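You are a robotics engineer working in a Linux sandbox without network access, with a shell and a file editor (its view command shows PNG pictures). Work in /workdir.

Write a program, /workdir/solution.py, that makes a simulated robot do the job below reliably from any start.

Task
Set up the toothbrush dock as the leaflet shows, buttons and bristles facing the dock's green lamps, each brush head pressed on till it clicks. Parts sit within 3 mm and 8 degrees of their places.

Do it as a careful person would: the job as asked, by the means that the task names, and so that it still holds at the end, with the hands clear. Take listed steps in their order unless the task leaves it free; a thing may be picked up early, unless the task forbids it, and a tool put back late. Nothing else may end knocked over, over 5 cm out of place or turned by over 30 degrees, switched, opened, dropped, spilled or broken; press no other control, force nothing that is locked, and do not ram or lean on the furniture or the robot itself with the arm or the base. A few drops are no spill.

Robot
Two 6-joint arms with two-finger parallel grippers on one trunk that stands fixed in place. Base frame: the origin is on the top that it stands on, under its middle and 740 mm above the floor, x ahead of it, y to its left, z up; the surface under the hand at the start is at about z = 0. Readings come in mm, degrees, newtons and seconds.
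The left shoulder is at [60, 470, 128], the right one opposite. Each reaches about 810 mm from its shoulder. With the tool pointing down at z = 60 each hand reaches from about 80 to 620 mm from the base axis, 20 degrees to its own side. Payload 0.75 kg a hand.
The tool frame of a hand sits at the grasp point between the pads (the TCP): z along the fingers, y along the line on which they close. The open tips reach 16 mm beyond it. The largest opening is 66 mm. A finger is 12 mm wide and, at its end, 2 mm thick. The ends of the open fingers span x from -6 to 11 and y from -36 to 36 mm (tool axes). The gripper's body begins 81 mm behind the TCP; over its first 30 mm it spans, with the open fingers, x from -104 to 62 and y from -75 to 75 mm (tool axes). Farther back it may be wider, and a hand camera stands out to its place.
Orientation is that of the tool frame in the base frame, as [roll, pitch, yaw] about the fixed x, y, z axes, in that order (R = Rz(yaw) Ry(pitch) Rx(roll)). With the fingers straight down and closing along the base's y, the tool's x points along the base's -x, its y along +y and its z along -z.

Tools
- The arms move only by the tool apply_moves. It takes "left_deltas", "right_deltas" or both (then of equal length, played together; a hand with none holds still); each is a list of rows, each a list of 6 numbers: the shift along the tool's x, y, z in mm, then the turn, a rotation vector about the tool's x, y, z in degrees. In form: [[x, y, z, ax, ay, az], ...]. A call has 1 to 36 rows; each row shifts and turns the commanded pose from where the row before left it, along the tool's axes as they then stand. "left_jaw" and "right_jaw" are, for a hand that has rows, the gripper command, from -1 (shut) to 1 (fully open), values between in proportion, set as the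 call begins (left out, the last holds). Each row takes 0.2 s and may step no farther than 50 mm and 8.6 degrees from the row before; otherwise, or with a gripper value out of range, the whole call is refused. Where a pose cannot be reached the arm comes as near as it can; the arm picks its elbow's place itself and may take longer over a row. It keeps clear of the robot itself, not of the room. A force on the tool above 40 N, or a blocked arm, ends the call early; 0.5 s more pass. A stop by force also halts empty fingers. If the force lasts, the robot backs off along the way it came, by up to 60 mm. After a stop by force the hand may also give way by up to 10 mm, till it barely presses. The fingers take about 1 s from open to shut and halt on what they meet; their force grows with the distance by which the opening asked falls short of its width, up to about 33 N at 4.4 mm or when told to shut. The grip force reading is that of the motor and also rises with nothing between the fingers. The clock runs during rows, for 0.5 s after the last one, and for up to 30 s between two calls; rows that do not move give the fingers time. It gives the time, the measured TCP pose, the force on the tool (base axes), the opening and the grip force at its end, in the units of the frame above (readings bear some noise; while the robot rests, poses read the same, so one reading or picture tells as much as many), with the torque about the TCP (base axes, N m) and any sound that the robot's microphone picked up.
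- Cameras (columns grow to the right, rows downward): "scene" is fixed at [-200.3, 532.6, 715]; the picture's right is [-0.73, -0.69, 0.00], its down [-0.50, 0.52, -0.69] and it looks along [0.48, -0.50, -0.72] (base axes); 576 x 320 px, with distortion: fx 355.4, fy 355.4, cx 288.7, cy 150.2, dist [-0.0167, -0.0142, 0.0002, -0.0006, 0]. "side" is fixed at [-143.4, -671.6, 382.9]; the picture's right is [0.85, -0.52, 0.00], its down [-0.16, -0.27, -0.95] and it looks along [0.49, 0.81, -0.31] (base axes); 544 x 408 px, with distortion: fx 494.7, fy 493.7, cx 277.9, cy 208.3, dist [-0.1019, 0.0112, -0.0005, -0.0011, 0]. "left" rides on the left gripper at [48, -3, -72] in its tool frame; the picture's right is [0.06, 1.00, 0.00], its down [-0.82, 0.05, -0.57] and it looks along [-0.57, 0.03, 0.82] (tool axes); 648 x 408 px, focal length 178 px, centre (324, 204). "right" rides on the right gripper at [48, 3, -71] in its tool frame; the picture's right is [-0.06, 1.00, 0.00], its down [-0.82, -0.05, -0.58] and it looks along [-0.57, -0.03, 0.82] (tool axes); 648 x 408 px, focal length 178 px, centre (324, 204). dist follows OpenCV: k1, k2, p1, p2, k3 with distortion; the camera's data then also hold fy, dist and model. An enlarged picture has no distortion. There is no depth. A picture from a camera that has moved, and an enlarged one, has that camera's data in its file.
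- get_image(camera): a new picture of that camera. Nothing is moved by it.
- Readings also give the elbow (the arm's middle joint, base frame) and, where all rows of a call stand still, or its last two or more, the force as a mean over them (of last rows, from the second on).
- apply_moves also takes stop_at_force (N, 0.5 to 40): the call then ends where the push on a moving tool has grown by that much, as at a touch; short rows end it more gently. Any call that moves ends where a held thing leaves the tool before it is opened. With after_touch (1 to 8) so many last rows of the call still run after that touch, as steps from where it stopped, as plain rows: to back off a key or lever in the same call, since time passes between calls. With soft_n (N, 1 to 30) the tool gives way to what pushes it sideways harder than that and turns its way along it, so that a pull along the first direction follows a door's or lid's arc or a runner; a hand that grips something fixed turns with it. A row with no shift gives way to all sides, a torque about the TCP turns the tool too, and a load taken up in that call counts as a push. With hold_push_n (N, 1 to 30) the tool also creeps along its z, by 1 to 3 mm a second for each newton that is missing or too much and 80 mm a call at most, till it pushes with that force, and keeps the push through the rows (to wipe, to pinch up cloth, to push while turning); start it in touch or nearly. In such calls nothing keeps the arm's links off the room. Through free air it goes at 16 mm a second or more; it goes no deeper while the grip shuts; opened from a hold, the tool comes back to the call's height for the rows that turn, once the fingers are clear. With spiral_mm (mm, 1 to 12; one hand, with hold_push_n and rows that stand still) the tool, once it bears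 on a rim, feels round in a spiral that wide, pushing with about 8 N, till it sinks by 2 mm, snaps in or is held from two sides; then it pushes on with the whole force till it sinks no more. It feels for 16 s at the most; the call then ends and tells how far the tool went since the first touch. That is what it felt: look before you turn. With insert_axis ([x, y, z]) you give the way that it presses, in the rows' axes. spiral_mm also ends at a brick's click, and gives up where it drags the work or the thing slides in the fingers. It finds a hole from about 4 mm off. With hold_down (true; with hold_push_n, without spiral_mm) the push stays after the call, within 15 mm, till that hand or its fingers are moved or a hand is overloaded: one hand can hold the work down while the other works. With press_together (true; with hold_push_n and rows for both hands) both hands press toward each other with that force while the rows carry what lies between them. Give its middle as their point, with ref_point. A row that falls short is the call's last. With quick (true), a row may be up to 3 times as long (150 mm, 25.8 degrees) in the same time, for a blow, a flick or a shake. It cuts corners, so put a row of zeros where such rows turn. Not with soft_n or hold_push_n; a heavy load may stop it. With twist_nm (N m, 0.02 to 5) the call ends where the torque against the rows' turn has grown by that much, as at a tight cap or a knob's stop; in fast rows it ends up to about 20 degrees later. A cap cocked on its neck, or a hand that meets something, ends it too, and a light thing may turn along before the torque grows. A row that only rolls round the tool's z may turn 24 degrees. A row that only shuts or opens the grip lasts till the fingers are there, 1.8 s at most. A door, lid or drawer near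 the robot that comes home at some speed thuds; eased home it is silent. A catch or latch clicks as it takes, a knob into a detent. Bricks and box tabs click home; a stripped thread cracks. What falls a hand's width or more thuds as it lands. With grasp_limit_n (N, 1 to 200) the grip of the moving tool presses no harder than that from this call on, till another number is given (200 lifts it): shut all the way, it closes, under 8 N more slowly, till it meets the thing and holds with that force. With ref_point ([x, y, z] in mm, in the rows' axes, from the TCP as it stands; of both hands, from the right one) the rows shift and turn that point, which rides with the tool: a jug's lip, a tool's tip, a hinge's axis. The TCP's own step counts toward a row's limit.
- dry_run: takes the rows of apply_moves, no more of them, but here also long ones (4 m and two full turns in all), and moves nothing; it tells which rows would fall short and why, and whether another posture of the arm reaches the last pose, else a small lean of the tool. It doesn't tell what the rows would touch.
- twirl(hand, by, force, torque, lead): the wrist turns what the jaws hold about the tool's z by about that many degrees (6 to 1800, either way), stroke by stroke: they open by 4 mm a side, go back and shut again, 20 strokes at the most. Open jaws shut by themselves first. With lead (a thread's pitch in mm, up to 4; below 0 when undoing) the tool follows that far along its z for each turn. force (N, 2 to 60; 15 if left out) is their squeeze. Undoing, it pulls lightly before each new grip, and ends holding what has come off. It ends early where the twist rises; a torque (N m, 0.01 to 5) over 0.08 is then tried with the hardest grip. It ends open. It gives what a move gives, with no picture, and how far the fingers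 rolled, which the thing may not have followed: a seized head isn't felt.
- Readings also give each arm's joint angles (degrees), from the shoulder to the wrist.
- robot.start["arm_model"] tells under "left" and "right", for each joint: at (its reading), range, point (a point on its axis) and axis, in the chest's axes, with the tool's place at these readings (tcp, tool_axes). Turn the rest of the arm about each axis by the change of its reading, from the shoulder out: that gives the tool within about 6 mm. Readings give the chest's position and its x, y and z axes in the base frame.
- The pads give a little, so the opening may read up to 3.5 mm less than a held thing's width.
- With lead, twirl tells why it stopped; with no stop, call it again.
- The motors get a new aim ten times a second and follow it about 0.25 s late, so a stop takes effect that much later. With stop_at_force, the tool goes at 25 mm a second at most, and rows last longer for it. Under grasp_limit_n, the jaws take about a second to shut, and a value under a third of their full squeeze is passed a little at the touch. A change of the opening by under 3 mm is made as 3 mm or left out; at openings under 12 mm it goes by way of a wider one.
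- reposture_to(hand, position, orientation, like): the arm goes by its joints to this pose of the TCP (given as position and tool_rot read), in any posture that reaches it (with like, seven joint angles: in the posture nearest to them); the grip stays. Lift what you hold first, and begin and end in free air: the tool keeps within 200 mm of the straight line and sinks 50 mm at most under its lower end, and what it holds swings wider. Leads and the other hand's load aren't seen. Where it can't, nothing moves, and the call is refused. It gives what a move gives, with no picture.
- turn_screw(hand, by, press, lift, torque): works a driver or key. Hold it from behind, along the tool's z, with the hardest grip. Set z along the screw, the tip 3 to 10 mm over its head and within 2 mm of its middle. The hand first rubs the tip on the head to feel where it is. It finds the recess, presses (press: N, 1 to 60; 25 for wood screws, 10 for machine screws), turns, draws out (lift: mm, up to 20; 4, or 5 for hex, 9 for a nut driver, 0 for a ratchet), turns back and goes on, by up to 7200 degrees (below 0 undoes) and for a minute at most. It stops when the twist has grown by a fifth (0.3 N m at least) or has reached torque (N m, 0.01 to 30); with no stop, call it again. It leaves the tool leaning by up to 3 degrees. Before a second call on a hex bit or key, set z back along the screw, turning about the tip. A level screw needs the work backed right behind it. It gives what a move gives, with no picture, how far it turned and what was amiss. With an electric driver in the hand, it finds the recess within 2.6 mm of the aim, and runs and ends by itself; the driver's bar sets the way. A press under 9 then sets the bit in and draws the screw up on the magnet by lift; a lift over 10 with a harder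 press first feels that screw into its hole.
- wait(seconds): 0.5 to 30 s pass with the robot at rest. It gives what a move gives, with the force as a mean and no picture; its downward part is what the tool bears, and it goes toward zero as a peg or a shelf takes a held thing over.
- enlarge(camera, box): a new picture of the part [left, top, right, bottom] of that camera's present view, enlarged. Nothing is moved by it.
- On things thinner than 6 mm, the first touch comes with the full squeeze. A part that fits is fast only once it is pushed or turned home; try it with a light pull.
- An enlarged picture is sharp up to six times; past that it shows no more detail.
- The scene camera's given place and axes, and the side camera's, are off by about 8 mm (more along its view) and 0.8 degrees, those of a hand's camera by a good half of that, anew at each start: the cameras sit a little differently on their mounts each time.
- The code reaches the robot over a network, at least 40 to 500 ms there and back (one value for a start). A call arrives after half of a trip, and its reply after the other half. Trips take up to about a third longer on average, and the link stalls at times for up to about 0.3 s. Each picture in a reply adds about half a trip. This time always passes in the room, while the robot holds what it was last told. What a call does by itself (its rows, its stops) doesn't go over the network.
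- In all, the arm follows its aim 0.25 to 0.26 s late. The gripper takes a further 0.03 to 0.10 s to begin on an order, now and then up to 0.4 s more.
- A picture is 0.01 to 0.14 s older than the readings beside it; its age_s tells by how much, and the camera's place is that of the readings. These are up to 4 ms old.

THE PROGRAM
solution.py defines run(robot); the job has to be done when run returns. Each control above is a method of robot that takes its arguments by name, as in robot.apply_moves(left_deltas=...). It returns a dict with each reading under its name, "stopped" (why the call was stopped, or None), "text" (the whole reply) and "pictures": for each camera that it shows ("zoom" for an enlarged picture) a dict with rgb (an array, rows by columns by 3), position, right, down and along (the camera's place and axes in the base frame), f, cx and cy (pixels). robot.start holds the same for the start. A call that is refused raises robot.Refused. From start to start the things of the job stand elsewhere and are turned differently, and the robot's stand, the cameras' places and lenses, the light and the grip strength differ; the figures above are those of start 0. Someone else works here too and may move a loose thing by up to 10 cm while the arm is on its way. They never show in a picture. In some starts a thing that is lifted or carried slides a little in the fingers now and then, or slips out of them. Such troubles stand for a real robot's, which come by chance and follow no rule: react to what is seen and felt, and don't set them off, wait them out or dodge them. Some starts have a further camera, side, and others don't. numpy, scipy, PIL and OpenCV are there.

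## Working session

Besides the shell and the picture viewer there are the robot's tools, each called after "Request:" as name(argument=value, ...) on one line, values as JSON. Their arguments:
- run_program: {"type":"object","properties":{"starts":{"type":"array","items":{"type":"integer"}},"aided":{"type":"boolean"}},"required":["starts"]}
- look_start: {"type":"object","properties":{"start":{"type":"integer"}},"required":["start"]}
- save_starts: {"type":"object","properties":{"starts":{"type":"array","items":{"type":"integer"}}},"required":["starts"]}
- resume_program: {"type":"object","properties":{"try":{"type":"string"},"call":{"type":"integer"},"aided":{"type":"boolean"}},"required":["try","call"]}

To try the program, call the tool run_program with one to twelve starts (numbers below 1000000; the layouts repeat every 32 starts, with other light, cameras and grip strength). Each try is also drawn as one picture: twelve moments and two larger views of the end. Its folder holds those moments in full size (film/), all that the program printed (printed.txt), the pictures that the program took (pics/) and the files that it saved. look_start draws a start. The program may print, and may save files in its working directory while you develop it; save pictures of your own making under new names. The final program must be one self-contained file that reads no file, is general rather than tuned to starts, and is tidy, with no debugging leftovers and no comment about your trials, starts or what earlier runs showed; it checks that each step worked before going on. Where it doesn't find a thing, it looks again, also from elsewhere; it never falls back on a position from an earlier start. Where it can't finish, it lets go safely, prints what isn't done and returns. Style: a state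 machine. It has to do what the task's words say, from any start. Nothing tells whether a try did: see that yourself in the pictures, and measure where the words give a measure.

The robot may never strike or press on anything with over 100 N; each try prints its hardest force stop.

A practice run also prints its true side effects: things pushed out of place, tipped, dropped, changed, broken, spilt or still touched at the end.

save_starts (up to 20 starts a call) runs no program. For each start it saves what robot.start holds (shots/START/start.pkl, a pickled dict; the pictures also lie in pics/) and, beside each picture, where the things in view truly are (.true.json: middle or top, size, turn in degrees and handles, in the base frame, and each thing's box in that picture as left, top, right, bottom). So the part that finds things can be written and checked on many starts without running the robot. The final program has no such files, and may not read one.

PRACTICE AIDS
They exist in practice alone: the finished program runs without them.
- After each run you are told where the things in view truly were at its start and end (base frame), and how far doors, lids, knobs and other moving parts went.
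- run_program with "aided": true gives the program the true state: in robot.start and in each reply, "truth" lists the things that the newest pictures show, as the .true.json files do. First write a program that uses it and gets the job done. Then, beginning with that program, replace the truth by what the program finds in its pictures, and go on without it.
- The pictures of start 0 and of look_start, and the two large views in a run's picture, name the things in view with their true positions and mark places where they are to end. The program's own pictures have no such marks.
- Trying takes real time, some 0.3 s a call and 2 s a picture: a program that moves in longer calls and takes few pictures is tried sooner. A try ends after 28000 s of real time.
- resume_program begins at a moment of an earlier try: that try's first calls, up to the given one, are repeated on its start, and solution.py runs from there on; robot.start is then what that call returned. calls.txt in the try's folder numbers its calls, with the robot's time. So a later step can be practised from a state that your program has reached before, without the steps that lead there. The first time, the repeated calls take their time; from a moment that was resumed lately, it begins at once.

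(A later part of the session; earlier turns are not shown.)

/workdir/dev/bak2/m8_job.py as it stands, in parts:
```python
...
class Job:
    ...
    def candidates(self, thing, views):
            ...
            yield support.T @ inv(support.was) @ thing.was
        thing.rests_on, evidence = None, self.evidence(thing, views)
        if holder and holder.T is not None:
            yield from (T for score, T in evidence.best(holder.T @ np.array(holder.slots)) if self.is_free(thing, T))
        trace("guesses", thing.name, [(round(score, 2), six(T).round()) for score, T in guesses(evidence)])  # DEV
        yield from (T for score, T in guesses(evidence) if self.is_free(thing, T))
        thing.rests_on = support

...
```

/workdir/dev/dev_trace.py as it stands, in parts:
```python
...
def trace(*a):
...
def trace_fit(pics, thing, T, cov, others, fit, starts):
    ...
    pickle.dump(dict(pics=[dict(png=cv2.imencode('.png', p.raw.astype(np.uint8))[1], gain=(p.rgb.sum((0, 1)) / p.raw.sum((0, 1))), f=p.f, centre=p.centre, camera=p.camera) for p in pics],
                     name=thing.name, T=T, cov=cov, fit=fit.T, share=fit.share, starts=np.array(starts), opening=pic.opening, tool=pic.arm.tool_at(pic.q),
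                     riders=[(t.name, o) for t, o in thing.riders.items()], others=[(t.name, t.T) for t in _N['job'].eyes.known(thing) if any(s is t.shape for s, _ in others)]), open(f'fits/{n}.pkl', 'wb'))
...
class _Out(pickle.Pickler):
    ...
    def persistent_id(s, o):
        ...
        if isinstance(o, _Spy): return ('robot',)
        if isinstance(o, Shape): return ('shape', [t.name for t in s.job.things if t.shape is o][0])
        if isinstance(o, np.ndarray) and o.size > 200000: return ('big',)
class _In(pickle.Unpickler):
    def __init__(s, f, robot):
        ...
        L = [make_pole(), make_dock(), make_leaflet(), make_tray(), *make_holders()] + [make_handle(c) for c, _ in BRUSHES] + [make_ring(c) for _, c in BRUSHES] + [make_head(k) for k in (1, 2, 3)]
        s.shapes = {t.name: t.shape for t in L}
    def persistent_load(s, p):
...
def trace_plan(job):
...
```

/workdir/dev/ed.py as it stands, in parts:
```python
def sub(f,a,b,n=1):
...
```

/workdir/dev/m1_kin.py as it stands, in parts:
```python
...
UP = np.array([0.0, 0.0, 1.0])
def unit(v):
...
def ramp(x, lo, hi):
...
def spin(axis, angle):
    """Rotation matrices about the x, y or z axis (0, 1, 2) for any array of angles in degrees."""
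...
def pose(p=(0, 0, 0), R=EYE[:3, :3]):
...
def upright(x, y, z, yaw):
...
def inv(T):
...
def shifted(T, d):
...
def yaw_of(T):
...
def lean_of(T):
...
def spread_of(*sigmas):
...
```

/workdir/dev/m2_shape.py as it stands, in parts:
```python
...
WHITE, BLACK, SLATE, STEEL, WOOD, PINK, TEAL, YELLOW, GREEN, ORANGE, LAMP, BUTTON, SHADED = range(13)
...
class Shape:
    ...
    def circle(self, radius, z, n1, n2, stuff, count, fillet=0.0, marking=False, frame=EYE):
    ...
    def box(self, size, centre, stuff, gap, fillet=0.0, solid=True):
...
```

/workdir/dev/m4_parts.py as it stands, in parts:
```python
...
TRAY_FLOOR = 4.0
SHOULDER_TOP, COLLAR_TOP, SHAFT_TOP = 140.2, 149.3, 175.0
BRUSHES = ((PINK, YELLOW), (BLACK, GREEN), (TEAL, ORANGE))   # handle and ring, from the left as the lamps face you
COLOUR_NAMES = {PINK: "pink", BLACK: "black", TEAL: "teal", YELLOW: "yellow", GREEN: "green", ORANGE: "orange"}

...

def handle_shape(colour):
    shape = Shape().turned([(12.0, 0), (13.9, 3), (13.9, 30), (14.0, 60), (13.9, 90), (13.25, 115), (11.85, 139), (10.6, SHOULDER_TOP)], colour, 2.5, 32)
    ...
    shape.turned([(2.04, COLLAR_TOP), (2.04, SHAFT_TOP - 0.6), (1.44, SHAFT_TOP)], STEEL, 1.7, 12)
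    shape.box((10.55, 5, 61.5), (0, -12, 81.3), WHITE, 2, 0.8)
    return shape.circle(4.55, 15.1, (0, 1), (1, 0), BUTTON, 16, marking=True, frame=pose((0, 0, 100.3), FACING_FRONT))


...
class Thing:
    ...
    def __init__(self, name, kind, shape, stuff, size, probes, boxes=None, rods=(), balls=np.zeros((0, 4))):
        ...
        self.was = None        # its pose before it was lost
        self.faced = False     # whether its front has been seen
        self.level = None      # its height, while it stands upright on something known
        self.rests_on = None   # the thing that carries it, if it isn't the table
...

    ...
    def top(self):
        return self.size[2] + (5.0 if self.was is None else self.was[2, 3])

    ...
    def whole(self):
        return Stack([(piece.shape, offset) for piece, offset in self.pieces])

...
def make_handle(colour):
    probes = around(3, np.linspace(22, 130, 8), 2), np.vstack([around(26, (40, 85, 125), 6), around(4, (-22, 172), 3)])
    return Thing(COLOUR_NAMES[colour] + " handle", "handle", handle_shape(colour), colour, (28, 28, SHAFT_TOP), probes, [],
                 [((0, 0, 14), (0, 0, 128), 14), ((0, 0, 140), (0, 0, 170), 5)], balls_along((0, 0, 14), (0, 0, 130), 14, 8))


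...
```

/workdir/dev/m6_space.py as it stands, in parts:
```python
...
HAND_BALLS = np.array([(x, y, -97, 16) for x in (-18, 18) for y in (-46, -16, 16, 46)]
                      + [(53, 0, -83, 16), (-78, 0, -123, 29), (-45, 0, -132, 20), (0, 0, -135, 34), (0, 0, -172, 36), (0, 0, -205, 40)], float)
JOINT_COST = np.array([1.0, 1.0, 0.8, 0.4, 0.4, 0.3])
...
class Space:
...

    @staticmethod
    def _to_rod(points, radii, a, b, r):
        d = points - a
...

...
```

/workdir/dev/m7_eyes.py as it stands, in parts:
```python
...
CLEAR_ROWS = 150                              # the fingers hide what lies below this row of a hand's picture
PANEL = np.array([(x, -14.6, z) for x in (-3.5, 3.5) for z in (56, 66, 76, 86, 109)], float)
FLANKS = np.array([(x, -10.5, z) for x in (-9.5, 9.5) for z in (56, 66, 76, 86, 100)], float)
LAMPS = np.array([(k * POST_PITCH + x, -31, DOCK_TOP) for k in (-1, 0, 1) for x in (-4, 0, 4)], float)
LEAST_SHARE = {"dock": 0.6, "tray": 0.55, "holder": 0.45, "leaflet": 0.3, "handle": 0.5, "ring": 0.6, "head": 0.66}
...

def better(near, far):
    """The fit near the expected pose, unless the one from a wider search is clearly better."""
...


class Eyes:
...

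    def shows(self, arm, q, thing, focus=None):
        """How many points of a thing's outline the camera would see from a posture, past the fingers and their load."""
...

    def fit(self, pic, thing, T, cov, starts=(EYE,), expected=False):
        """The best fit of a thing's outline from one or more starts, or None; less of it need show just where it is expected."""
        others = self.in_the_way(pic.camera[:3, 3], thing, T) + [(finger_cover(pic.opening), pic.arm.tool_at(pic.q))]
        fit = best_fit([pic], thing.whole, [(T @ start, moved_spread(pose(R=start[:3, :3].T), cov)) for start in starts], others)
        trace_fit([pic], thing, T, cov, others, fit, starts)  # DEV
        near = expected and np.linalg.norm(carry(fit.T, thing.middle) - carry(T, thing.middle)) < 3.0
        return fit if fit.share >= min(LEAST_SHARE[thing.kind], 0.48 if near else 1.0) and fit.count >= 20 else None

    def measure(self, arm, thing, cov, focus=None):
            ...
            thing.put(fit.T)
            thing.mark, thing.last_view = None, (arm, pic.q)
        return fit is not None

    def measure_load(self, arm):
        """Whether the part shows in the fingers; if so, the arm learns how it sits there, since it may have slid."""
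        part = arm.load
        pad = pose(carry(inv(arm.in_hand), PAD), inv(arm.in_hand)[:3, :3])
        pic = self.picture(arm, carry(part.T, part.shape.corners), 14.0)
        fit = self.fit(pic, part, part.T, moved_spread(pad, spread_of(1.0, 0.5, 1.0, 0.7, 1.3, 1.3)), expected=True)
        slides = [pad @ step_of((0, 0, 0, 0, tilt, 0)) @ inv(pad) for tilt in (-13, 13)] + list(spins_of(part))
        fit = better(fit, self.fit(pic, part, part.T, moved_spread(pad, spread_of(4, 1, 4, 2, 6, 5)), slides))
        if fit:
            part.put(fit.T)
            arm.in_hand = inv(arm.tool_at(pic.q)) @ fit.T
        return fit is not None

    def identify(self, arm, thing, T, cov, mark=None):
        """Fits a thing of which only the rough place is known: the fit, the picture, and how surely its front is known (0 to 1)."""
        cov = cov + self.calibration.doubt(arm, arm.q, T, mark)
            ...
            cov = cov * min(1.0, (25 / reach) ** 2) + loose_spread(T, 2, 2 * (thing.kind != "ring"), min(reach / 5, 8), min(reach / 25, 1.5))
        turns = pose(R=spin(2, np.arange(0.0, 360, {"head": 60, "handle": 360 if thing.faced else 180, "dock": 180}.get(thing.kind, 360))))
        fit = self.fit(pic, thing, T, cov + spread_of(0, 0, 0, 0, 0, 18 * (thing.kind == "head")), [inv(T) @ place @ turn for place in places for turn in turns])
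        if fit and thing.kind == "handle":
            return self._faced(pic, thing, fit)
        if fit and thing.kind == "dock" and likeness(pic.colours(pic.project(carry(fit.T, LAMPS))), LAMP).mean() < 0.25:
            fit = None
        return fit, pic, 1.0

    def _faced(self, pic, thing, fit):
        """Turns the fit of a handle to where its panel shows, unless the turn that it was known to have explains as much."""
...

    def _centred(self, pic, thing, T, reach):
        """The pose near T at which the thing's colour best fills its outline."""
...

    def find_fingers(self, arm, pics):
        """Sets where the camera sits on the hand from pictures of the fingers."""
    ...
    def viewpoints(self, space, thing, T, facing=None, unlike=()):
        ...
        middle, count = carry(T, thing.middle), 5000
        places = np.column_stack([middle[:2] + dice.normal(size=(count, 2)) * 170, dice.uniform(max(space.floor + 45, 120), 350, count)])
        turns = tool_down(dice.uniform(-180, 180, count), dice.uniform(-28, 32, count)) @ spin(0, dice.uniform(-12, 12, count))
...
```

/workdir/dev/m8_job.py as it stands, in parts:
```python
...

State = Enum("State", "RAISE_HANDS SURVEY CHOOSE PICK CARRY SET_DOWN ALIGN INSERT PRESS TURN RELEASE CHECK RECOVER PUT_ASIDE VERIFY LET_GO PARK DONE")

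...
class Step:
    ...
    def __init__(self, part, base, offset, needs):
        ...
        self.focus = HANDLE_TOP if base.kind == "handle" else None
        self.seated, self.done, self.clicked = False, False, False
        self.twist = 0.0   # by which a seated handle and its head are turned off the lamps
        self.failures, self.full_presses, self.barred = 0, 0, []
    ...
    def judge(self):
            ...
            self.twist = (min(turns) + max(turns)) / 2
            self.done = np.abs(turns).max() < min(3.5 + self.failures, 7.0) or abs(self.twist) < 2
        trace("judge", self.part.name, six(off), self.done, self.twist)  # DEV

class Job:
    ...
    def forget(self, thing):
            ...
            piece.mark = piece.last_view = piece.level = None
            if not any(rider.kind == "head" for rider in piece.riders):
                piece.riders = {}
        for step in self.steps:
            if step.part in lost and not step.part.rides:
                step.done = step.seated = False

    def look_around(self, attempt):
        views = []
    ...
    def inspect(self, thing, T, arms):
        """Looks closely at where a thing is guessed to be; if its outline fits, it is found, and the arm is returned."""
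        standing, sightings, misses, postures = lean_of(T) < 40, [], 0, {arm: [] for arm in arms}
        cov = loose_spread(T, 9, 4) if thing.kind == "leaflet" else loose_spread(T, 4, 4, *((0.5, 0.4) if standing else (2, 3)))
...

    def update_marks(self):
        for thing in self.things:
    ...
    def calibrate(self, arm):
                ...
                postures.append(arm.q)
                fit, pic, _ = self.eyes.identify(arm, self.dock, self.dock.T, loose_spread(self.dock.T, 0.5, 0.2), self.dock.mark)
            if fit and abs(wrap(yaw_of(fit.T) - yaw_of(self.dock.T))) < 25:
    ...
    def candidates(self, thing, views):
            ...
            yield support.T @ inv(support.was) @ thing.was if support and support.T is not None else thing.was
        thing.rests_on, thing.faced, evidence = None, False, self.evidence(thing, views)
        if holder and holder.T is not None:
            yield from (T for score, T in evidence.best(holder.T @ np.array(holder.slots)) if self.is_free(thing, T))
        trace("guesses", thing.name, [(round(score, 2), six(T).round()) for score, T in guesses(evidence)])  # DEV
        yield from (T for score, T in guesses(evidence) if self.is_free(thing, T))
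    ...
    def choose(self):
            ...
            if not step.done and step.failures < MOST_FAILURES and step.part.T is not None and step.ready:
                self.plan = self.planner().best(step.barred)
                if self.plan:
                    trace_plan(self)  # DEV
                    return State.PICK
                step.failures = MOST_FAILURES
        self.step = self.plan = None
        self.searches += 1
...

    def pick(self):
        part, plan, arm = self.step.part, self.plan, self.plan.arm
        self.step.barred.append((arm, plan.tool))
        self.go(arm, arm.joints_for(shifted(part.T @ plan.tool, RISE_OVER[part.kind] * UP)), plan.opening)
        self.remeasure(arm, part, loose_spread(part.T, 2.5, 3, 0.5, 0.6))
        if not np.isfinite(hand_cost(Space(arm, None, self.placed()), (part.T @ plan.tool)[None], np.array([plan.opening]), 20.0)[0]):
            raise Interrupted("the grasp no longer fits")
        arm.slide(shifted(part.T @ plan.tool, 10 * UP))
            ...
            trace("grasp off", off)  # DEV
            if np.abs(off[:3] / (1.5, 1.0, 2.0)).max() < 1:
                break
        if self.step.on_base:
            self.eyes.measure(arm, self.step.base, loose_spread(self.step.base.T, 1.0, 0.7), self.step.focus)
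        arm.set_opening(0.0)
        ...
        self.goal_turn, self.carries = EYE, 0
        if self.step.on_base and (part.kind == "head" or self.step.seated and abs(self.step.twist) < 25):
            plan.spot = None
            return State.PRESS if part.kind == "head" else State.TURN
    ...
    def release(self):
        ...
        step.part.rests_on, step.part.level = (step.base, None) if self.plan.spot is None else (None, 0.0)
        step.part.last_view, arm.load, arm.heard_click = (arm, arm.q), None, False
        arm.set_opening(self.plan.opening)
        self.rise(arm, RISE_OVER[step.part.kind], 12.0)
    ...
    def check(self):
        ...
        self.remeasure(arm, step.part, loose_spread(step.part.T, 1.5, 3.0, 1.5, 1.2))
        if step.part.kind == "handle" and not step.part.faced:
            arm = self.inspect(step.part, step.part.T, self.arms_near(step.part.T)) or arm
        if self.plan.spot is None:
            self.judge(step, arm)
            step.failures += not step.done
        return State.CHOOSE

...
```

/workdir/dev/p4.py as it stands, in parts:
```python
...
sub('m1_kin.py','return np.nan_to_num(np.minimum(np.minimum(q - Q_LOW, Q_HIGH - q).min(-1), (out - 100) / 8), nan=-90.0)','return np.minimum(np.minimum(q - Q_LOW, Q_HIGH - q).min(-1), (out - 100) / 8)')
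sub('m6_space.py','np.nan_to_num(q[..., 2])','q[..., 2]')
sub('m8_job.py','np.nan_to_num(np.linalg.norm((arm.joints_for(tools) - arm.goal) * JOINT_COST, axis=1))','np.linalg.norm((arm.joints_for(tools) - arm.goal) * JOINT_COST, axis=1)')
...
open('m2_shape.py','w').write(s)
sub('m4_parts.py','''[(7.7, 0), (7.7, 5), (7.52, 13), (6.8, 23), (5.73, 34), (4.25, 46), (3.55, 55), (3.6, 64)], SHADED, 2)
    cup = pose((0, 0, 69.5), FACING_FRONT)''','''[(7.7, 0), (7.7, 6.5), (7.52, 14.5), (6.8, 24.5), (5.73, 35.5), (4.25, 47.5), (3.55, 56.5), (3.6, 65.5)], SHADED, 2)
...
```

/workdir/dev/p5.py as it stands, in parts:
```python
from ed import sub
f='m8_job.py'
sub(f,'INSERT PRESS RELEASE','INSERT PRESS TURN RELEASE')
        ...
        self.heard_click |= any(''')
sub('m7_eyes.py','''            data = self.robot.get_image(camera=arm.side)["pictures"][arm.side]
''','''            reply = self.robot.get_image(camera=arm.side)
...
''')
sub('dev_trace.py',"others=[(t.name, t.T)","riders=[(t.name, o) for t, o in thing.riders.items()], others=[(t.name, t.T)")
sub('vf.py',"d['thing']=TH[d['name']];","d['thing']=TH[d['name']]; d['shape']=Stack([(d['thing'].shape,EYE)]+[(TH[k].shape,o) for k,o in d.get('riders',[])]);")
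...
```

View /tmp/a.png

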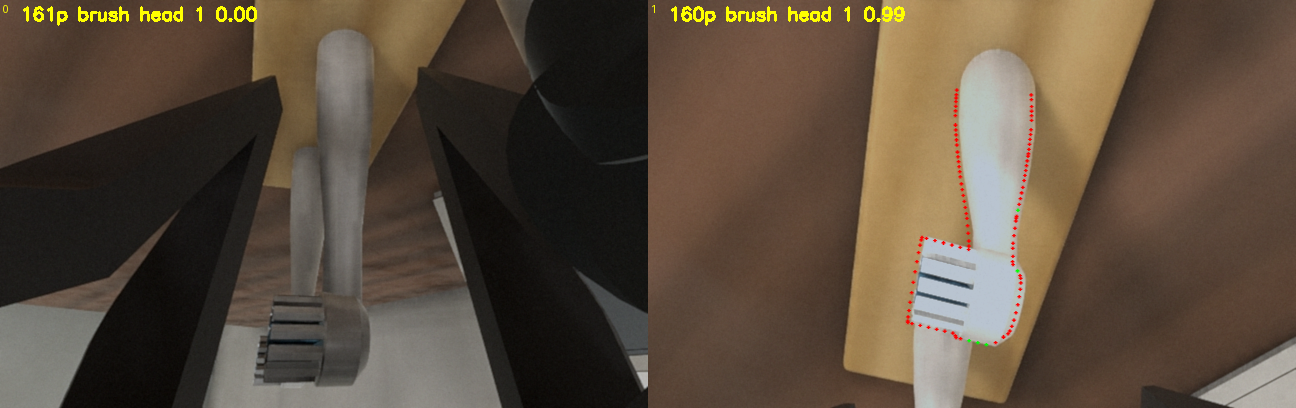

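```bash
cd /workdir/dev; cat > t27.py <<'E'
from rf import *
d=load('023_start6',161); pic=d['pics'][0]; T=d['T']
print(pic.camera[:3,3],[ (n,o[:3,3].round()) for n,o in d['others']])
print(len(sight_lines(pic,d['shape'],T,[])[0]))
for s in d['occ']: print(len(sight_lines(pic,d['shape'],T,[s])[0]))
print(carry(inv(T),pic.camera[:3,3]))
E
python3 t27.py
```

```text
[ 425.5  -103.65   89.33] [('leaflet', array([681.,  24.,   0.])), ('peg board', array([ 470., -149.,    0.])), ('brush head 2', array([ 496., -197.,   14.])), ('brush head 3', array([ 440., -103.,   14.]))]
123
123
110
123
0
123
[-61.17 -14.93  77.33]
```

```bash
cd /workdir/dev; cat > t28.py <<'E'
import re,glob,numpy as np,collections
D=collections.defaultdict(list)
for f in glob.glob('/workdir/runs/02[23]_*/log.txt'):
    for l in open(f):
        m=re.match(r'\[(\d+) t\d+\]  fit (\d+) (.*?) [lr] share (\S+) n (\d+) .* moved \[(.*?)\]',l)
        if m:
            k=[w for w in ('dock','tray','block','board','leaflet','black handle','handle','ring','head') if w in m[3]][0]
            mv=np.array(m[6].split(),float)
            if float(m[4])>0.55: D[k].append((int(m[5]),np.linalg.norm(mv[:3]),f.split('/')[3],m[2],float(m[4])))
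for k,v in D.items():
    n=np.array([x[0] for x in v]); print(k,len(n),np.percentile(n,[0,2,5,10,50]).round(), [(x[0],round(x[1],1),x[2][2:],x[3],x[4]) for x in v if x[0]<50 and x[1]>3][:8])
E
python3 t28.py; cat ed.py; cat t15.py
```

```text
dock 278 [  8.  58.  72.  93. 165.] [(29, np.float64(10.7), '3_start9', '285', 0.97)]
board 15 [98. 98. 98. 98. 99.] []
block 10 [102. 102. 103. 104. 107.] []
tray 141 [126. 142. 155. 177. 236.] []
black handle 286 [  9.  48.  83. 106. 149.] [(42, np.float64(5.0), '2_start0', '259', 0.78)]
handle 561 [ 10.  47.  96. 120. 176.] []
ring 385 [31. 35. 42. 48. 69.] [(38, np.float64(6.5), '3_start9', '137', 0.79)]
head 584 [11. 41. 44. 46. 76.] [(49, np.float64(5.8), '3_start9', '241', 1.0), (11, np.float64(3.2), '2_start7', '287', 0.79), (47, np.float64(8.5), '3_start1', '171', 0.62), (33, np.float64(7.4), '3_start8', '26', 0.77)]
leaflet 7 [60. 60. 60. 60. 66.] []
def sub(f,a,b,n=1):
    f='/workdir/dev/'+f; s=open(f).read(); assert s.count(a)>=1,(f,a); assert n==0 or s.count(a)==n,(f,a,s.count(a)); open(f,'w').write(s.replace(a,b))
import sys,time,pickle
from m6_space import *
from layouts import layout
np.set_printoptions(precision=0,suppress=True,linewidth=200)
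class R: pass
def world(i):
    L=layout(i); r=R(); r.start=pickle.load(open(f'../shots/{i}/start.pkl','rb')); arms=[Arm(r,s) for s in('left','right')]
    def up(v,z=0): return upright(v[0],v[1],z,v[2])
    dock=make_dock(); dock.T=up(L['dock']); tray=make_tray(); tray.T=up(L['tray'])
    block=make_holder('block',(200,56,24),65,5); block.T=up(L['handle block'])
    board=make_holder('board',(170,50,12),55,12,28)
    hs=L['heads']; board.T=up(L['peg board']) if 'peg board' in L else up(np.r_[np.mean(hs,0)])
    leaf=make_leaflet(); leaf.T=up(L.get('leaflet',(600,50,-90)))
    H=[make_handle(c) for c,_ in BRUSHES]; G=[make_ring(c) for _,c in BRUSHES]; B=[make_head(k) for k in range(3)]
    for t in H: t.T=up(L[COLOUR_NAMES[t.stuff]],5)
    for t in G: t.T=up(L[COLOUR_NAMES[t.stuff]])
    for t,s in zip(B,board.slots): t.T=board.T@s
    return arms,dock,tray,H,G,B,[dock,tray,block,board,leaf,make_pole()]+H+G+B
if __name__=='__main__':
  for i in map(int,sys.argv[1:]):
    arms,dock,tray,H,G,B,things=world(i); out=[]; t0=time.time()
    jobs=[(tray,dock.T@pose((0,POST_Y,DOCK_TOP)))]
    for P,z in((H,0),(G,SHOULDER_TOP),(B,COLLAR_TOP)):
        jobs+=[(P[k],dock.T@pose(((k-1)*POST_PITCH,POST_Y,DOCK_TOP+TRAY_FLOOR+z))) for k in(1,0,2)]
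    for part,seat in jobs:
        txt=''
        for leg in range(3):
            others=[(t,t.T) for t in things if t is not part]
            p=Planner(arms,others,part,seat).best()
            if p is None: txt+='NONE'; break
            tool=part.T@p.tool; lean=180-lean_of(tool); txt+=f"{p.arm.side[0]}{lean:.0f}({p.cost:.0f})"
            if p.spot is None: break
            part.T=p.spot; txt+='>'
        part.T=seat; out.append(txt)
    print(i,*out,f'{time.time()-t0:.0f}s',flush=True)
```

```bash
cd /workdir/dev; mkdir -p bak3; cp m*.py dev_trace.py bak3/; cat > /tmp/e1.py <<'E'
from ed import sub
# shapes without a known front
sub('m4_parts.py','def handle_shape(colour):','def handle_shape(colour, panel=True):')
sub('m4_parts.py','''    shape.box((10.55, 5, 61.5), (0, -12, 81.3), WHITE, 2, 0.8)
    return shape.circle(4.55, 15.1, (0, 1), (1, 0), BUTTON, 16, marking=True, frame=pose((0, 0, 100.3), FACING_FRONT))
''','''    if panel:
        shape.box((10.55, 5, 61.5), (0, -12, 81.3), WHITE, 2, 0.8)
        shape.circle(4.55, 15.1, (0, 1), (1, 0), BUTTON, 16, marking=True, frame=pose((0, 0, 100.3), FACING_FRONT))
    return shape
''')
sub('m4_parts.py','''        self.faced = False     # whether its front has been seen
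''','''        self.faced = True      # whether it is known where its front is
        self.faceless = None   # of a handle: its shape while that isn't known
''')
sub('m4_parts.py','''        return self.size[2] + (5.0 if self.was is None else self.was[2, 3])''','''        return min(self.size[2] + (5.0 if self.was is None else self.was[2, 3]), BRUSH_TOP)''')
sub('m4_parts.py','SHOULDER_TOP, COLLAR_TOP, SHAFT_TOP = 140.2, 149.3, 175.0\n','SHOULDER_TOP, COLLAR_TOP, SHAFT_TOP = 140.2, 149.3, 175.0\nBRUSH_TOP = 255.0   # of a finished brush on the dock\n')
sub('m4_parts.py','Stack([(piece.shape, offset) for piece, offset in self.pieces])','Stack([(piece.shape if piece.faced else piece.faceless, offset) for piece, offset in self.pieces])')
sub('m4_parts.py','''    return Thing(COLOUR_NAMES[colour] + " handle", "handle", handle_shape(colour), colour, (28, 28, SHAFT_TOP), probes, [],
                 [((0, 0, 14), (0, 0, 128), 14), ((0, 0, 140), (0, 0, 170), 5)], balls_along((0, 0, 14), (0, 0, 130), 14, 8))
''','''    handle = Thing(COLOUR_NAMES[colour] + " handle", "handle", handle_shape(colour), colour, (28, 28, SHAFT_TOP), probes, [],
                   [((0, 0, 14), (0, 0, 128), 14), ((0, 0, 140), (0, 0, 170), 5)], balls_along((0, 0, 14), (0, 0, 130), 14, 8))
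    handle.faced, handle.faceless = False, handle_shape(colour, panel=False)
    return handle
''')
sub('dev_trace.py',"return ('shape', [t.name for t in s.job.things if t.shape is o][0])","return ('shape', [t.name + '-' * (t.faceless is o) for t in s.job.things if o in (t.shape, t.faceless)][0])")
sub('dev_trace.py',"s.shapes = {t.name: t.shape for t in L}","s.shapes = {t.name: t.shape for t in L} | {t.name + '-': t.faceless for t in L}")
sub('dev_trace.py',"name=thing.name, T=T,","name=thing.name, faced=thing.faced, T=T,")
# camera ball
sub('m6_space.py','(53, 0, -83, 16)','(52, 0, -81, 20)')
# panel
sub('m7_eyes.py','''PANEL = np.array([(x, -14.6, z) for x in (-3.5, 3.5) for z in (56, 66, 76, 86, 109)], float)
FLANKS = np.array([(x, -10.5, z) for x in (-9.5, 9.5) for z in (56, 66, 76, 86, 100)], float)
''','''PANEL, FLANKS = (np.array([(side * x, y, z) for side in (-1, 1) for z in (58, 66, 74, 82, 90, 108)]) for x, y in ((3.5, -14.6), (8.8, -10.8)))
PANEL_TURNS = np.arange(-180.0, 180.0, 3.0)
''')
sub('m7_eyes.py','''def better(near, far):''','''def panel_votes(pic, T, others):
    """For each turn of a handle: how well a white panel stands out from the flanks there, and whether it would be in full sight."""
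    eye, poses = pic.camera[:3, 3], T @ pose(R=spin(2, PANEL_TURNS))
    points = np.stack([carry(poses, PANEL), carry(poses, FLANKS)])
    uv, local_eye = pic.project(points), carry(inv(poses), eye[None])
    to_panel, to_flank = unit(local_eye - PANEL), unit(local_eye - FLANKS)
    flat = unit(to_panel[..., :2])
    seen = (to_panel[..., 1] < -0.05) & ((to_flank * unit(FLANKS * (1, 1, 0))).sum(-1) > 0.05) & pic.holds(uv).all(0)
    seen &= np.abs(PANEL[:, 0] * flat[..., 1] - PANEL[:, 1] * flat[..., 0]) < 12
    for shape, place in others:
        hidden = shape.cover.blocks(carry(inv(place), eye), carry(inv(place), points.reshape(-1, 3)), 2.5)
        seen &= ~hidden.reshape(points.shape[:-1]).any(0)
    a, b = pic.colours(uv[0]), pic.colours(uv[1])
    white = ramp(saturation(a), 0.24, 0.12) * ramp(a.min(-1), 55, 95)
    edge = np.maximum(ramp(np.log((a.min(-1) + 5) / (b.min(-1) + 5)), 0.15, 0.45), ramp(saturation(b) - saturation(a), 0.08, 0.2))
    votes = (white * edge * seen).sum(1) / np.maximum(seen.sum(1), 8)
    return gaussian_filter1d(votes, 1.5, mode="wrap"), seen.sum(1) >= 6


def better(near, far):''')
sub('m7_eyes.py','''        others = self.in_the_way(pic.camera[:3, 3], thing, T) + [(finger_cover(pic.opening), pic.arm.tool_at(pic.q))]
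''','''        others = self.hiding(pic, thing, T)
''')
sub('m7_eyes.py','''    def shows(self, arm''','''    def hiding(self, pic, thing, T):
        return self.in_the_way(pic.camera[:3, 3], thing, T) + [(finger_cover(pic.opening), pic.arm.tool_at(pic.q))]

    def shows(self, arm''')
sub('m7_eyes.py','''        return fit if fit.share >= min(LEAST_SHARE[thing.kind], 0.48 if near else 1.0) and fit.count >= 20 else None
''','''        share, count = (min(LEAST_SHARE[thing.kind], 0.48), 20) if near else (LEAST_SHARE[thing.kind], 55 if thing.kind in ("dock", "tray") else 26)
        return fit if fit.share >= share and fit.count >= count else None
''')
sub('m7_eyes.py','''            thing.mark, thing.last_view = None, (arm, pic.q)
        return fit is not None
''','''            thing.mark, thing.last_view = None, (arm, pic.q)
            if thing.kind == "handle":
                self.find_panel(pic, thing)
        return fit is not None

    def find_panel(self, pic, handle):
        """Turns a handle's pose to where its panel shows; if the panel is missing from where it should be, the front is unknown again."""
        votes, in_sight = panel_votes(pic, handle.T, self.hiding(pic, handle, handle.T) + [(rider.shape, rider.T) for rider in handle.riders])
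        turn, ahead = PANEL_TURNS[votes.argmax()], np.abs(PANEL_TURNS) <= 12
        trace("panel", handle.name, handle.faced, votes.max(), turn, votes[ahead].max(), in_sight[ahead].all())  # DEV
        if votes.max() > 0.42 and (abs(turn) > 8 or not handle.faced):
            handle.faced, T = True, handle.T @ upright(0, 0, 0, turn)
            fit = self.fit(pic, handle, T, spread_of(0.7, 0.7, 0.7, 0.4, 0.4, 4), expected=True)
            handle.put(fit.T if fit else T)
        elif votes[ahead].max() < 0.15 and in_sight[ahead].all():
            handle.faced = False
''')
sub('m7_eyes.py','''"""Fits a thing of which only the rough place is known: the fit, the picture, and how surely its front is known (0 to 1)."""''','''"""Fits a thing of which only the rough place is known; gives the fit, or None, and the picture."""''')
sub('m7_eyes.py','''{"head": 60, "handle": 360 if thing.faced else 180, "dock": 180}''','''{"head": 60, "dock": 180}''')
s=open('/workdir/dev/m7_eyes.py').read()
a=s.index('        if fit and thing.kind == "handle":\n            return self._faced'); b=s.index('        if fit and thing.kind == "dock" and')
s=s[:a]+s[b:]
a=s.index('        return fit, pic, 1.0'); b=s.index('    def _centred')
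s=s[:a]+'        return fit, pic\n\n'+s[b:]
a=s.index('    @staticmethod\n    def _panel_turn'); b=s.index('    def find_fingers')
s=s[:a]+s[b:]
open('/workdir/dev/m7_eyes.py','w').write(s)
sub('m7_eyes.py','dice.uniform(max(space.floor + 45, 120), 350, count)','dice.uniform(np.clip(space.floor + 45, 120, 325), 350, count)')
# job
sub('m8_job.py','SURVEY CHOOSE PICK','SURVEY CHOOSE FIND_FRONT PICK')
sub('m8_job.py','''        self.seated, self.done, self.clicked = False, False, False
''','''        self.seated = self.done = self.clicked = self.front_sought = False
''')
sub('m8_job.py','''            self.done = np.abs(turns).max() < min(3.5 + self.failures, 7.0) or abs(self.twist) < 2
''','''            self.done = part.faced and (np.abs(turns).max() < min(3.5 + self.failures, 7.0) or abs(self.twist) < 2)
''')
sub('m8_job.py','''            if not any(rider.kind == "head" for rider in piece.riders):
                piece.riders = {}
        for step in self.steps:
            if step.part in lost and not step.part.rides:
                step.done = step.seated = False
''','''            if not any(rider.kind == "head" for rider in piece.riders):
                piece.riders = {}
            piece.faced = piece.kind != "handle"
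        for step in self.steps:
            if step.part in lost and not step.part.rides:
                step.done = step.seated = step.front_sought = False
''')
s=open('/workdir/dev/m8_job.py').read()
a=s.index('        standing, sightings, misses, postures = lean_of(T)'); b=s.index('    def update_marks')
s=s[:a]+'''        cov = loose_spread(T, 9, 4) if thing.kind == "leaflet" else loose_spread(T, 4, 4, *((0.5, 0.4) if lean_of(T) < 40 else (2, 3)))
        postures = {arm: [] for arm in arms}
        for arm in 2 * arms[:1] + 2 * arms[1:]:
            if sum(map(len, postures.values())) < (3 if thing.rests_on else 2) and self.visit(arm, thing, T, unlike=postures[arm]):
                postures[arm].append(arm.q)
                fit, pic = self.eyes.identify(arm, thing, T, cov)
                if fit:
                    thing.put(fit.T)
                    thing.last_view = arm, pic.q
                    if thing.kind in ("dock", "holder"):
                        thing.mark, thing.level = self.eyes.calibration.add(arm, pic.q, fit), 0.0
                        self.update_marks()
                    return arm
        return None

'''+s[b:]
open('/workdir/dev/m8_job.py','w').write(s)
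sub('m8_job.py','fit, pic, _ = self.eyes.identify','fit, pic = self.eyes.identify')
sub('m8_job.py','''        thing.rests_on, thing.faced, evidence = None, False, self.evidence(thing, views)
        if holder and holder.T is not None:
            yield from (T for score, T in evidence.best(holder.T @ np.array(holder.slots)) if self.is_free(thing, T))
''','''        thing.rests_on, evidence = None, self.evidence(thing, views)
        if holder and holder.T is not None:
            slots = holder.T @ upright(0, 0, 0, 180.0 * (holder.T[:2, 1] @ holder.T[:2, 3] < 0)) @ np.array(holder.slots)
            yield from (T for T in slots[np.argsort(-evidence.scores(slots).sum(0))] if self.is_free(thing, T))
''')
sub('m8_job.py','''                self.plan = self.planner().best(step.barred)
                if self.plan:
                    trace_plan(self)  # DEV
                    return State.PICK
                step.failures = MOST_FAILURES
''','''                if not (step.part.faced or step.front_sought or lean_of(step.part.T) > 40):
                    return State.FIND_FRONT
                self.plan = self.planner().best(step.barred)
                if self.plan:
                    trace_plan(self)  # DEV
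                    return State.PICK
                step.failures += MOST_FAILURES // 2
                raise Lost(step.part)
''')
sub('m8_job.py','''    def pick(self):
        part, plan, arm = self.step.part, self.plan, self.plan.arm
''','''    def find_front(self):
        """Looks at a handle from one side after the other till its panel shows."""
        step, handle = self.step, self.step.part
        step.front_sought = True
        near, far = self.arms_near(handle.T)
        for arm in (near, near, near, far, far):
            if self.visit(arm, handle, handle.T, -handle.T[:3, 1]):
                self.remeasure(arm, handle, loose_spread(handle.T, 2.5, 3, 0.5, 0.6))
                if handle.faced:
                    if step.on_base:
                        self.judge(step, arm)
                    break
            handle.put(handle.T @ upright(0, 0, 0, 110.0))
        return State.CHOOSE

    def pick(self):
        part, plan, arm = self.step.part, self.plan, self.plan.arm
        stays = self.step.on_base and (part.kind == "head" or self.step.seated and abs(self.step.twist) < 25)
''')
sub('m8_job.py','''            if np.abs(off[:3] / (1.5, 1.0, 2.0)).max() < 1:
                break
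        if self.step.on_base:
''','''            miss = np.abs(off[:3] / (1.5, 1.0, 2.0)).max()
            if miss < 1:
                break
        if miss > 2.2:
            raise Interrupted("the fingers do not get round the part")
        if stays:
''')
sub('m8_job.py','''        if self.step.on_base and (part.kind == "head" or self.step.seated and abs(self.step.twist) < 25):
            plan.spot = None''','''        if stays:
            plan.spot = None''')
sub('m8_job.py','''        self.go(arm, arm.joints_for(shifted(part.T @ plan.tool, RISE_OVER[part.kind] * UP)), plan.opening)
        self.remeasure(arm, part, loose_spread(part.T, 2.5, 3, 0.5, 0.6))
        if not np.isfinite(hand_cost(Space(arm, None, self.placed()), (part.T @ plan.tool)[None], np.array([plan.opening]), 20.0)[0]):
''','''        before = part.T
        self.go(arm, arm.joints_for(shifted(part.T @ plan.tool, RISE_OVER[part.kind] * UP)), plan.opening)
        self.remeasure(arm, part, loose_spread(part.T, 2.5, 3, 0.5, 0.6))
        cost = hand_cost(Space(arm, None, self.placed()), (part.T @ plan.tool)[None], np.array([plan.opening]), 20.0)[0]
        if not np.isfinite(cost) or abs(yaw_of(inv(before) @ part.T)) > 20:
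''')
sub('m8_job.py','''        step.part.last_view, arm.load, arm.heard_click = (arm, arm.q), None, False
''','''        step.part.last_view, step.front_sought = (arm, arm.q), False
        arm.load, arm.heard_click = None, False
''')
sub('m8_job.py','''        if step.part.kind == "handle" and not step.part.faced:
            arm = self.inspect(step.part, step.part.T, self.arms_near(step.part.T)) or arm
        if self.plan.spot is None:
            self.judge(step, arm)
            step.failures += not step.done
''','''        if self.plan.spot is None:
            self.judge(step, arm)
            step.failures += not step.done
''')
E
PYTHONPATH=. python3 /tmp/e1.py && grep -n "faced" m*.py rf.py | cut -c1-170; grep -n "def yaw_of" -A4 m1_kin.py;  grep -n "def upright" -A3 m1_kin.py; cat rf.py | head -30
```

```text
m4_parts.py:106:        self.faced = True      # whether it is known where its front is
m4_parts.py:130:        return Stack([(piece.shape if piece.faced else piece.faceless, offset) for piece, offset in self.pieces])
m4_parts.py:159:    handle.faced, handle.faceless = False, handle_shape(colour, panel=False)
m7_eyes.py:241:        trace("panel", handle.name, handle.faced, votes.max(), turn, votes[ahead].max(), in_sight[ahead].all())  # DEV
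m7_eyes.py:242:        if votes.max() > 0.42 and (abs(turn) > 8 or not handle.faced):
m7_eyes.py:243:            handle.faced, T = True, handle.T @ upright(0, 0, 0, turn)
m7_eyes.py:247:            handle.faced = False
m8_job.py:67:            self.done = part.faced and (np.abs(turns).max() < min(3.5 + self.failures, 7.0) or abs(self.twist) < 2)
m8_job.py:182:            piece.faced = piece.kind != "handle"
m8_job.py:379:                if not (step.part.faced or step.front_sought or lean_of(step.part.T) > 40):
m8_job.py:399:                if handle.faced:
78:def yaw_of(T):
79-    return np.degrees(np.arctan2(T[1, 0] - T[0, 1], T[0, 0] + T[1, 1]))
80-
81-
82-def lean_of(T):
45:def upright(x, y, z, yaw):
46-    return pose((x, y, z), spin(2, yaw))
47-
48-
import sys,time
from vf import *
def refit(d):
    return best_fit(d['pics'],d['shape'],[(d['T']@s,moved_spread(pose(R=s[:3,:3].T),d['cov'])) for s in d['starts']],d['occ'])
if __name__=='__main__':
    run=sys.argv[1]; ims=[]; show='-v' in sys.argv
    for a in [a for a in sys.argv[2:] if a!='-v']:
        d=load(run,a); t=time.time(); f=refit(d)
        print(a,d['name'],f"old {d['share']:.2f} new {f.share:.2f} n {f.count} miss {f.miss:.2f} sur {f.surprise:.1f}",six(inv(d['fit'])@f.T),f'{time.time()-t:.2f}s')
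        if show:
            im=draw(d['pics'][0],[(d['shape'],f.T)],d['occ']); cv2.putText(im,f"{a} {d['name']} {f.share:.2f}",(20,20),0,.6,(255,255,0),2); ims.append(im)
    if show:
        c=min(len(ims),3) if len(ims)!=4 else 2; w=648 if len(ims)<=4 else 520
        mont(ims,c,w=w,h=w*408//648)
```

```bash
cd /workdir/dev; cat > /tmp/e2.py <<'E'
from ed import sub
sub('m8_job.py','''        near, far = self.arms_near(handle.T)
        for arm in (near, near, near, far, far):
            if self.visit(arm, handle, handle.T, -handle.T[:3, 1]):
''','''        near, far = self.arms_near(handle.T)
        for arm, turn in ((near, 0), (near, 110), (near, -110), (far, 40), (far, 180), (near, 180)):
            if self.visit(arm, handle, handle.T, spin(2, turn) @ -handle.T[:3, 1]):
''')
sub('m8_job.py','''            handle.put(handle.T @ upright(0, 0, 0, 110.0))
''','')
E
PYTHONPATH=. python3 /tmp/e2.py; grep -n "shape" vf.py | head; grep -n "def spin" -A6 m1_kin.py
```

```text
12:        q=Picture.__new__(Picture); q.raw=cv2.imdecode(p['png'],1).astype(np.float32); q.rgb=q.raw*p['gain'].astype(np.float32); q.f,q.centre,q.camera=p['f'],p['centre'],p['camera']; q.size=np.array(q.raw.shape[1::-1]); q.arm=None; pics.append(q)
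13:    d['pics']=pics; d['thing']=TH[d['name']]; d['shape']=Stack([(d['thing'].shape,EYE)]+[(TH[k].shape,o) for k,o in d.get('riders',[])]); d['occ']=[(TH[k].shape,T) for k,T in d['others']]+[(finger_cover(d['opening']),d['tool'])]
20:            im=draw(p,[] if a.endswith('r') else [(d['shape'],d['T'] if a.endswith('p') else d['fit'])],d['occ'])
28:def spin(axis, angle):
29-    """Rotation matrices about the x, y or z axis (0, 1, 2) for any array of angles in degrees."""
30-    angle = np.radians(angle)
31-    i, j = (axis + 1) % 3, (axis + 2) % 3
32-    R = np.zeros(np.shape(angle) + (3, 3))
33-    R[..., axis, axis] = 1
34-    R[..., i, i] = R[..., j, j] = np.cos(angle)
```

```bash
cd /workdir/dev; sed -i "s/Stack(\[(d\['thing'\].shape,EYE)\]/Stack([(d['thing'].shape if d.get('faced',True) else d['thing'].faceless,EYE)]/" vf.py; python3 build.py; (time python3 t15.py 3 6 16 17 19 22) 2>&1 | tail -10
```

```text
2304 lines
3 l28(19) l10(4) l35(24) l0(3) NONE NONE r41(19) r0(13)>l10(2) r0(15)>l20(5) r0(11)>l0(1) 2s
6 l0(11) l0(3) l20(22)>l0(5) l10(15)>l0(3) r0(2) r10(2) r10(3) r10(4) r10(3) r20(8) 2s
16 r35(24) l28(16) l0(24)>r35(13) l20(6) l28(9) r35(13) r10(16)>l20(5) r0(22)>l35(12) r0(26)>r41(16) r0(16)>l20(6) 5s
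17 NONE l20(9) l0(4) NONE r20(19)>l20(5) NONE l28(11) l35(13) l20(5) r0(30)>l35(20) 1s
19 l0(11) l0(3) l10(20)>l10(6) l0(3) r10(3) r10(4) l0(2) r20(12) r20(6) r0(12)>l0(1) 2s
22 l10(13) l10(5) l0(3) l41(29) l20(6) l28(9) l28(9) l28(9) l20(5) r0(21)>l28(11) 1s

real	0m13.971s
user	0m12.983s
sys	0m1.085s
```

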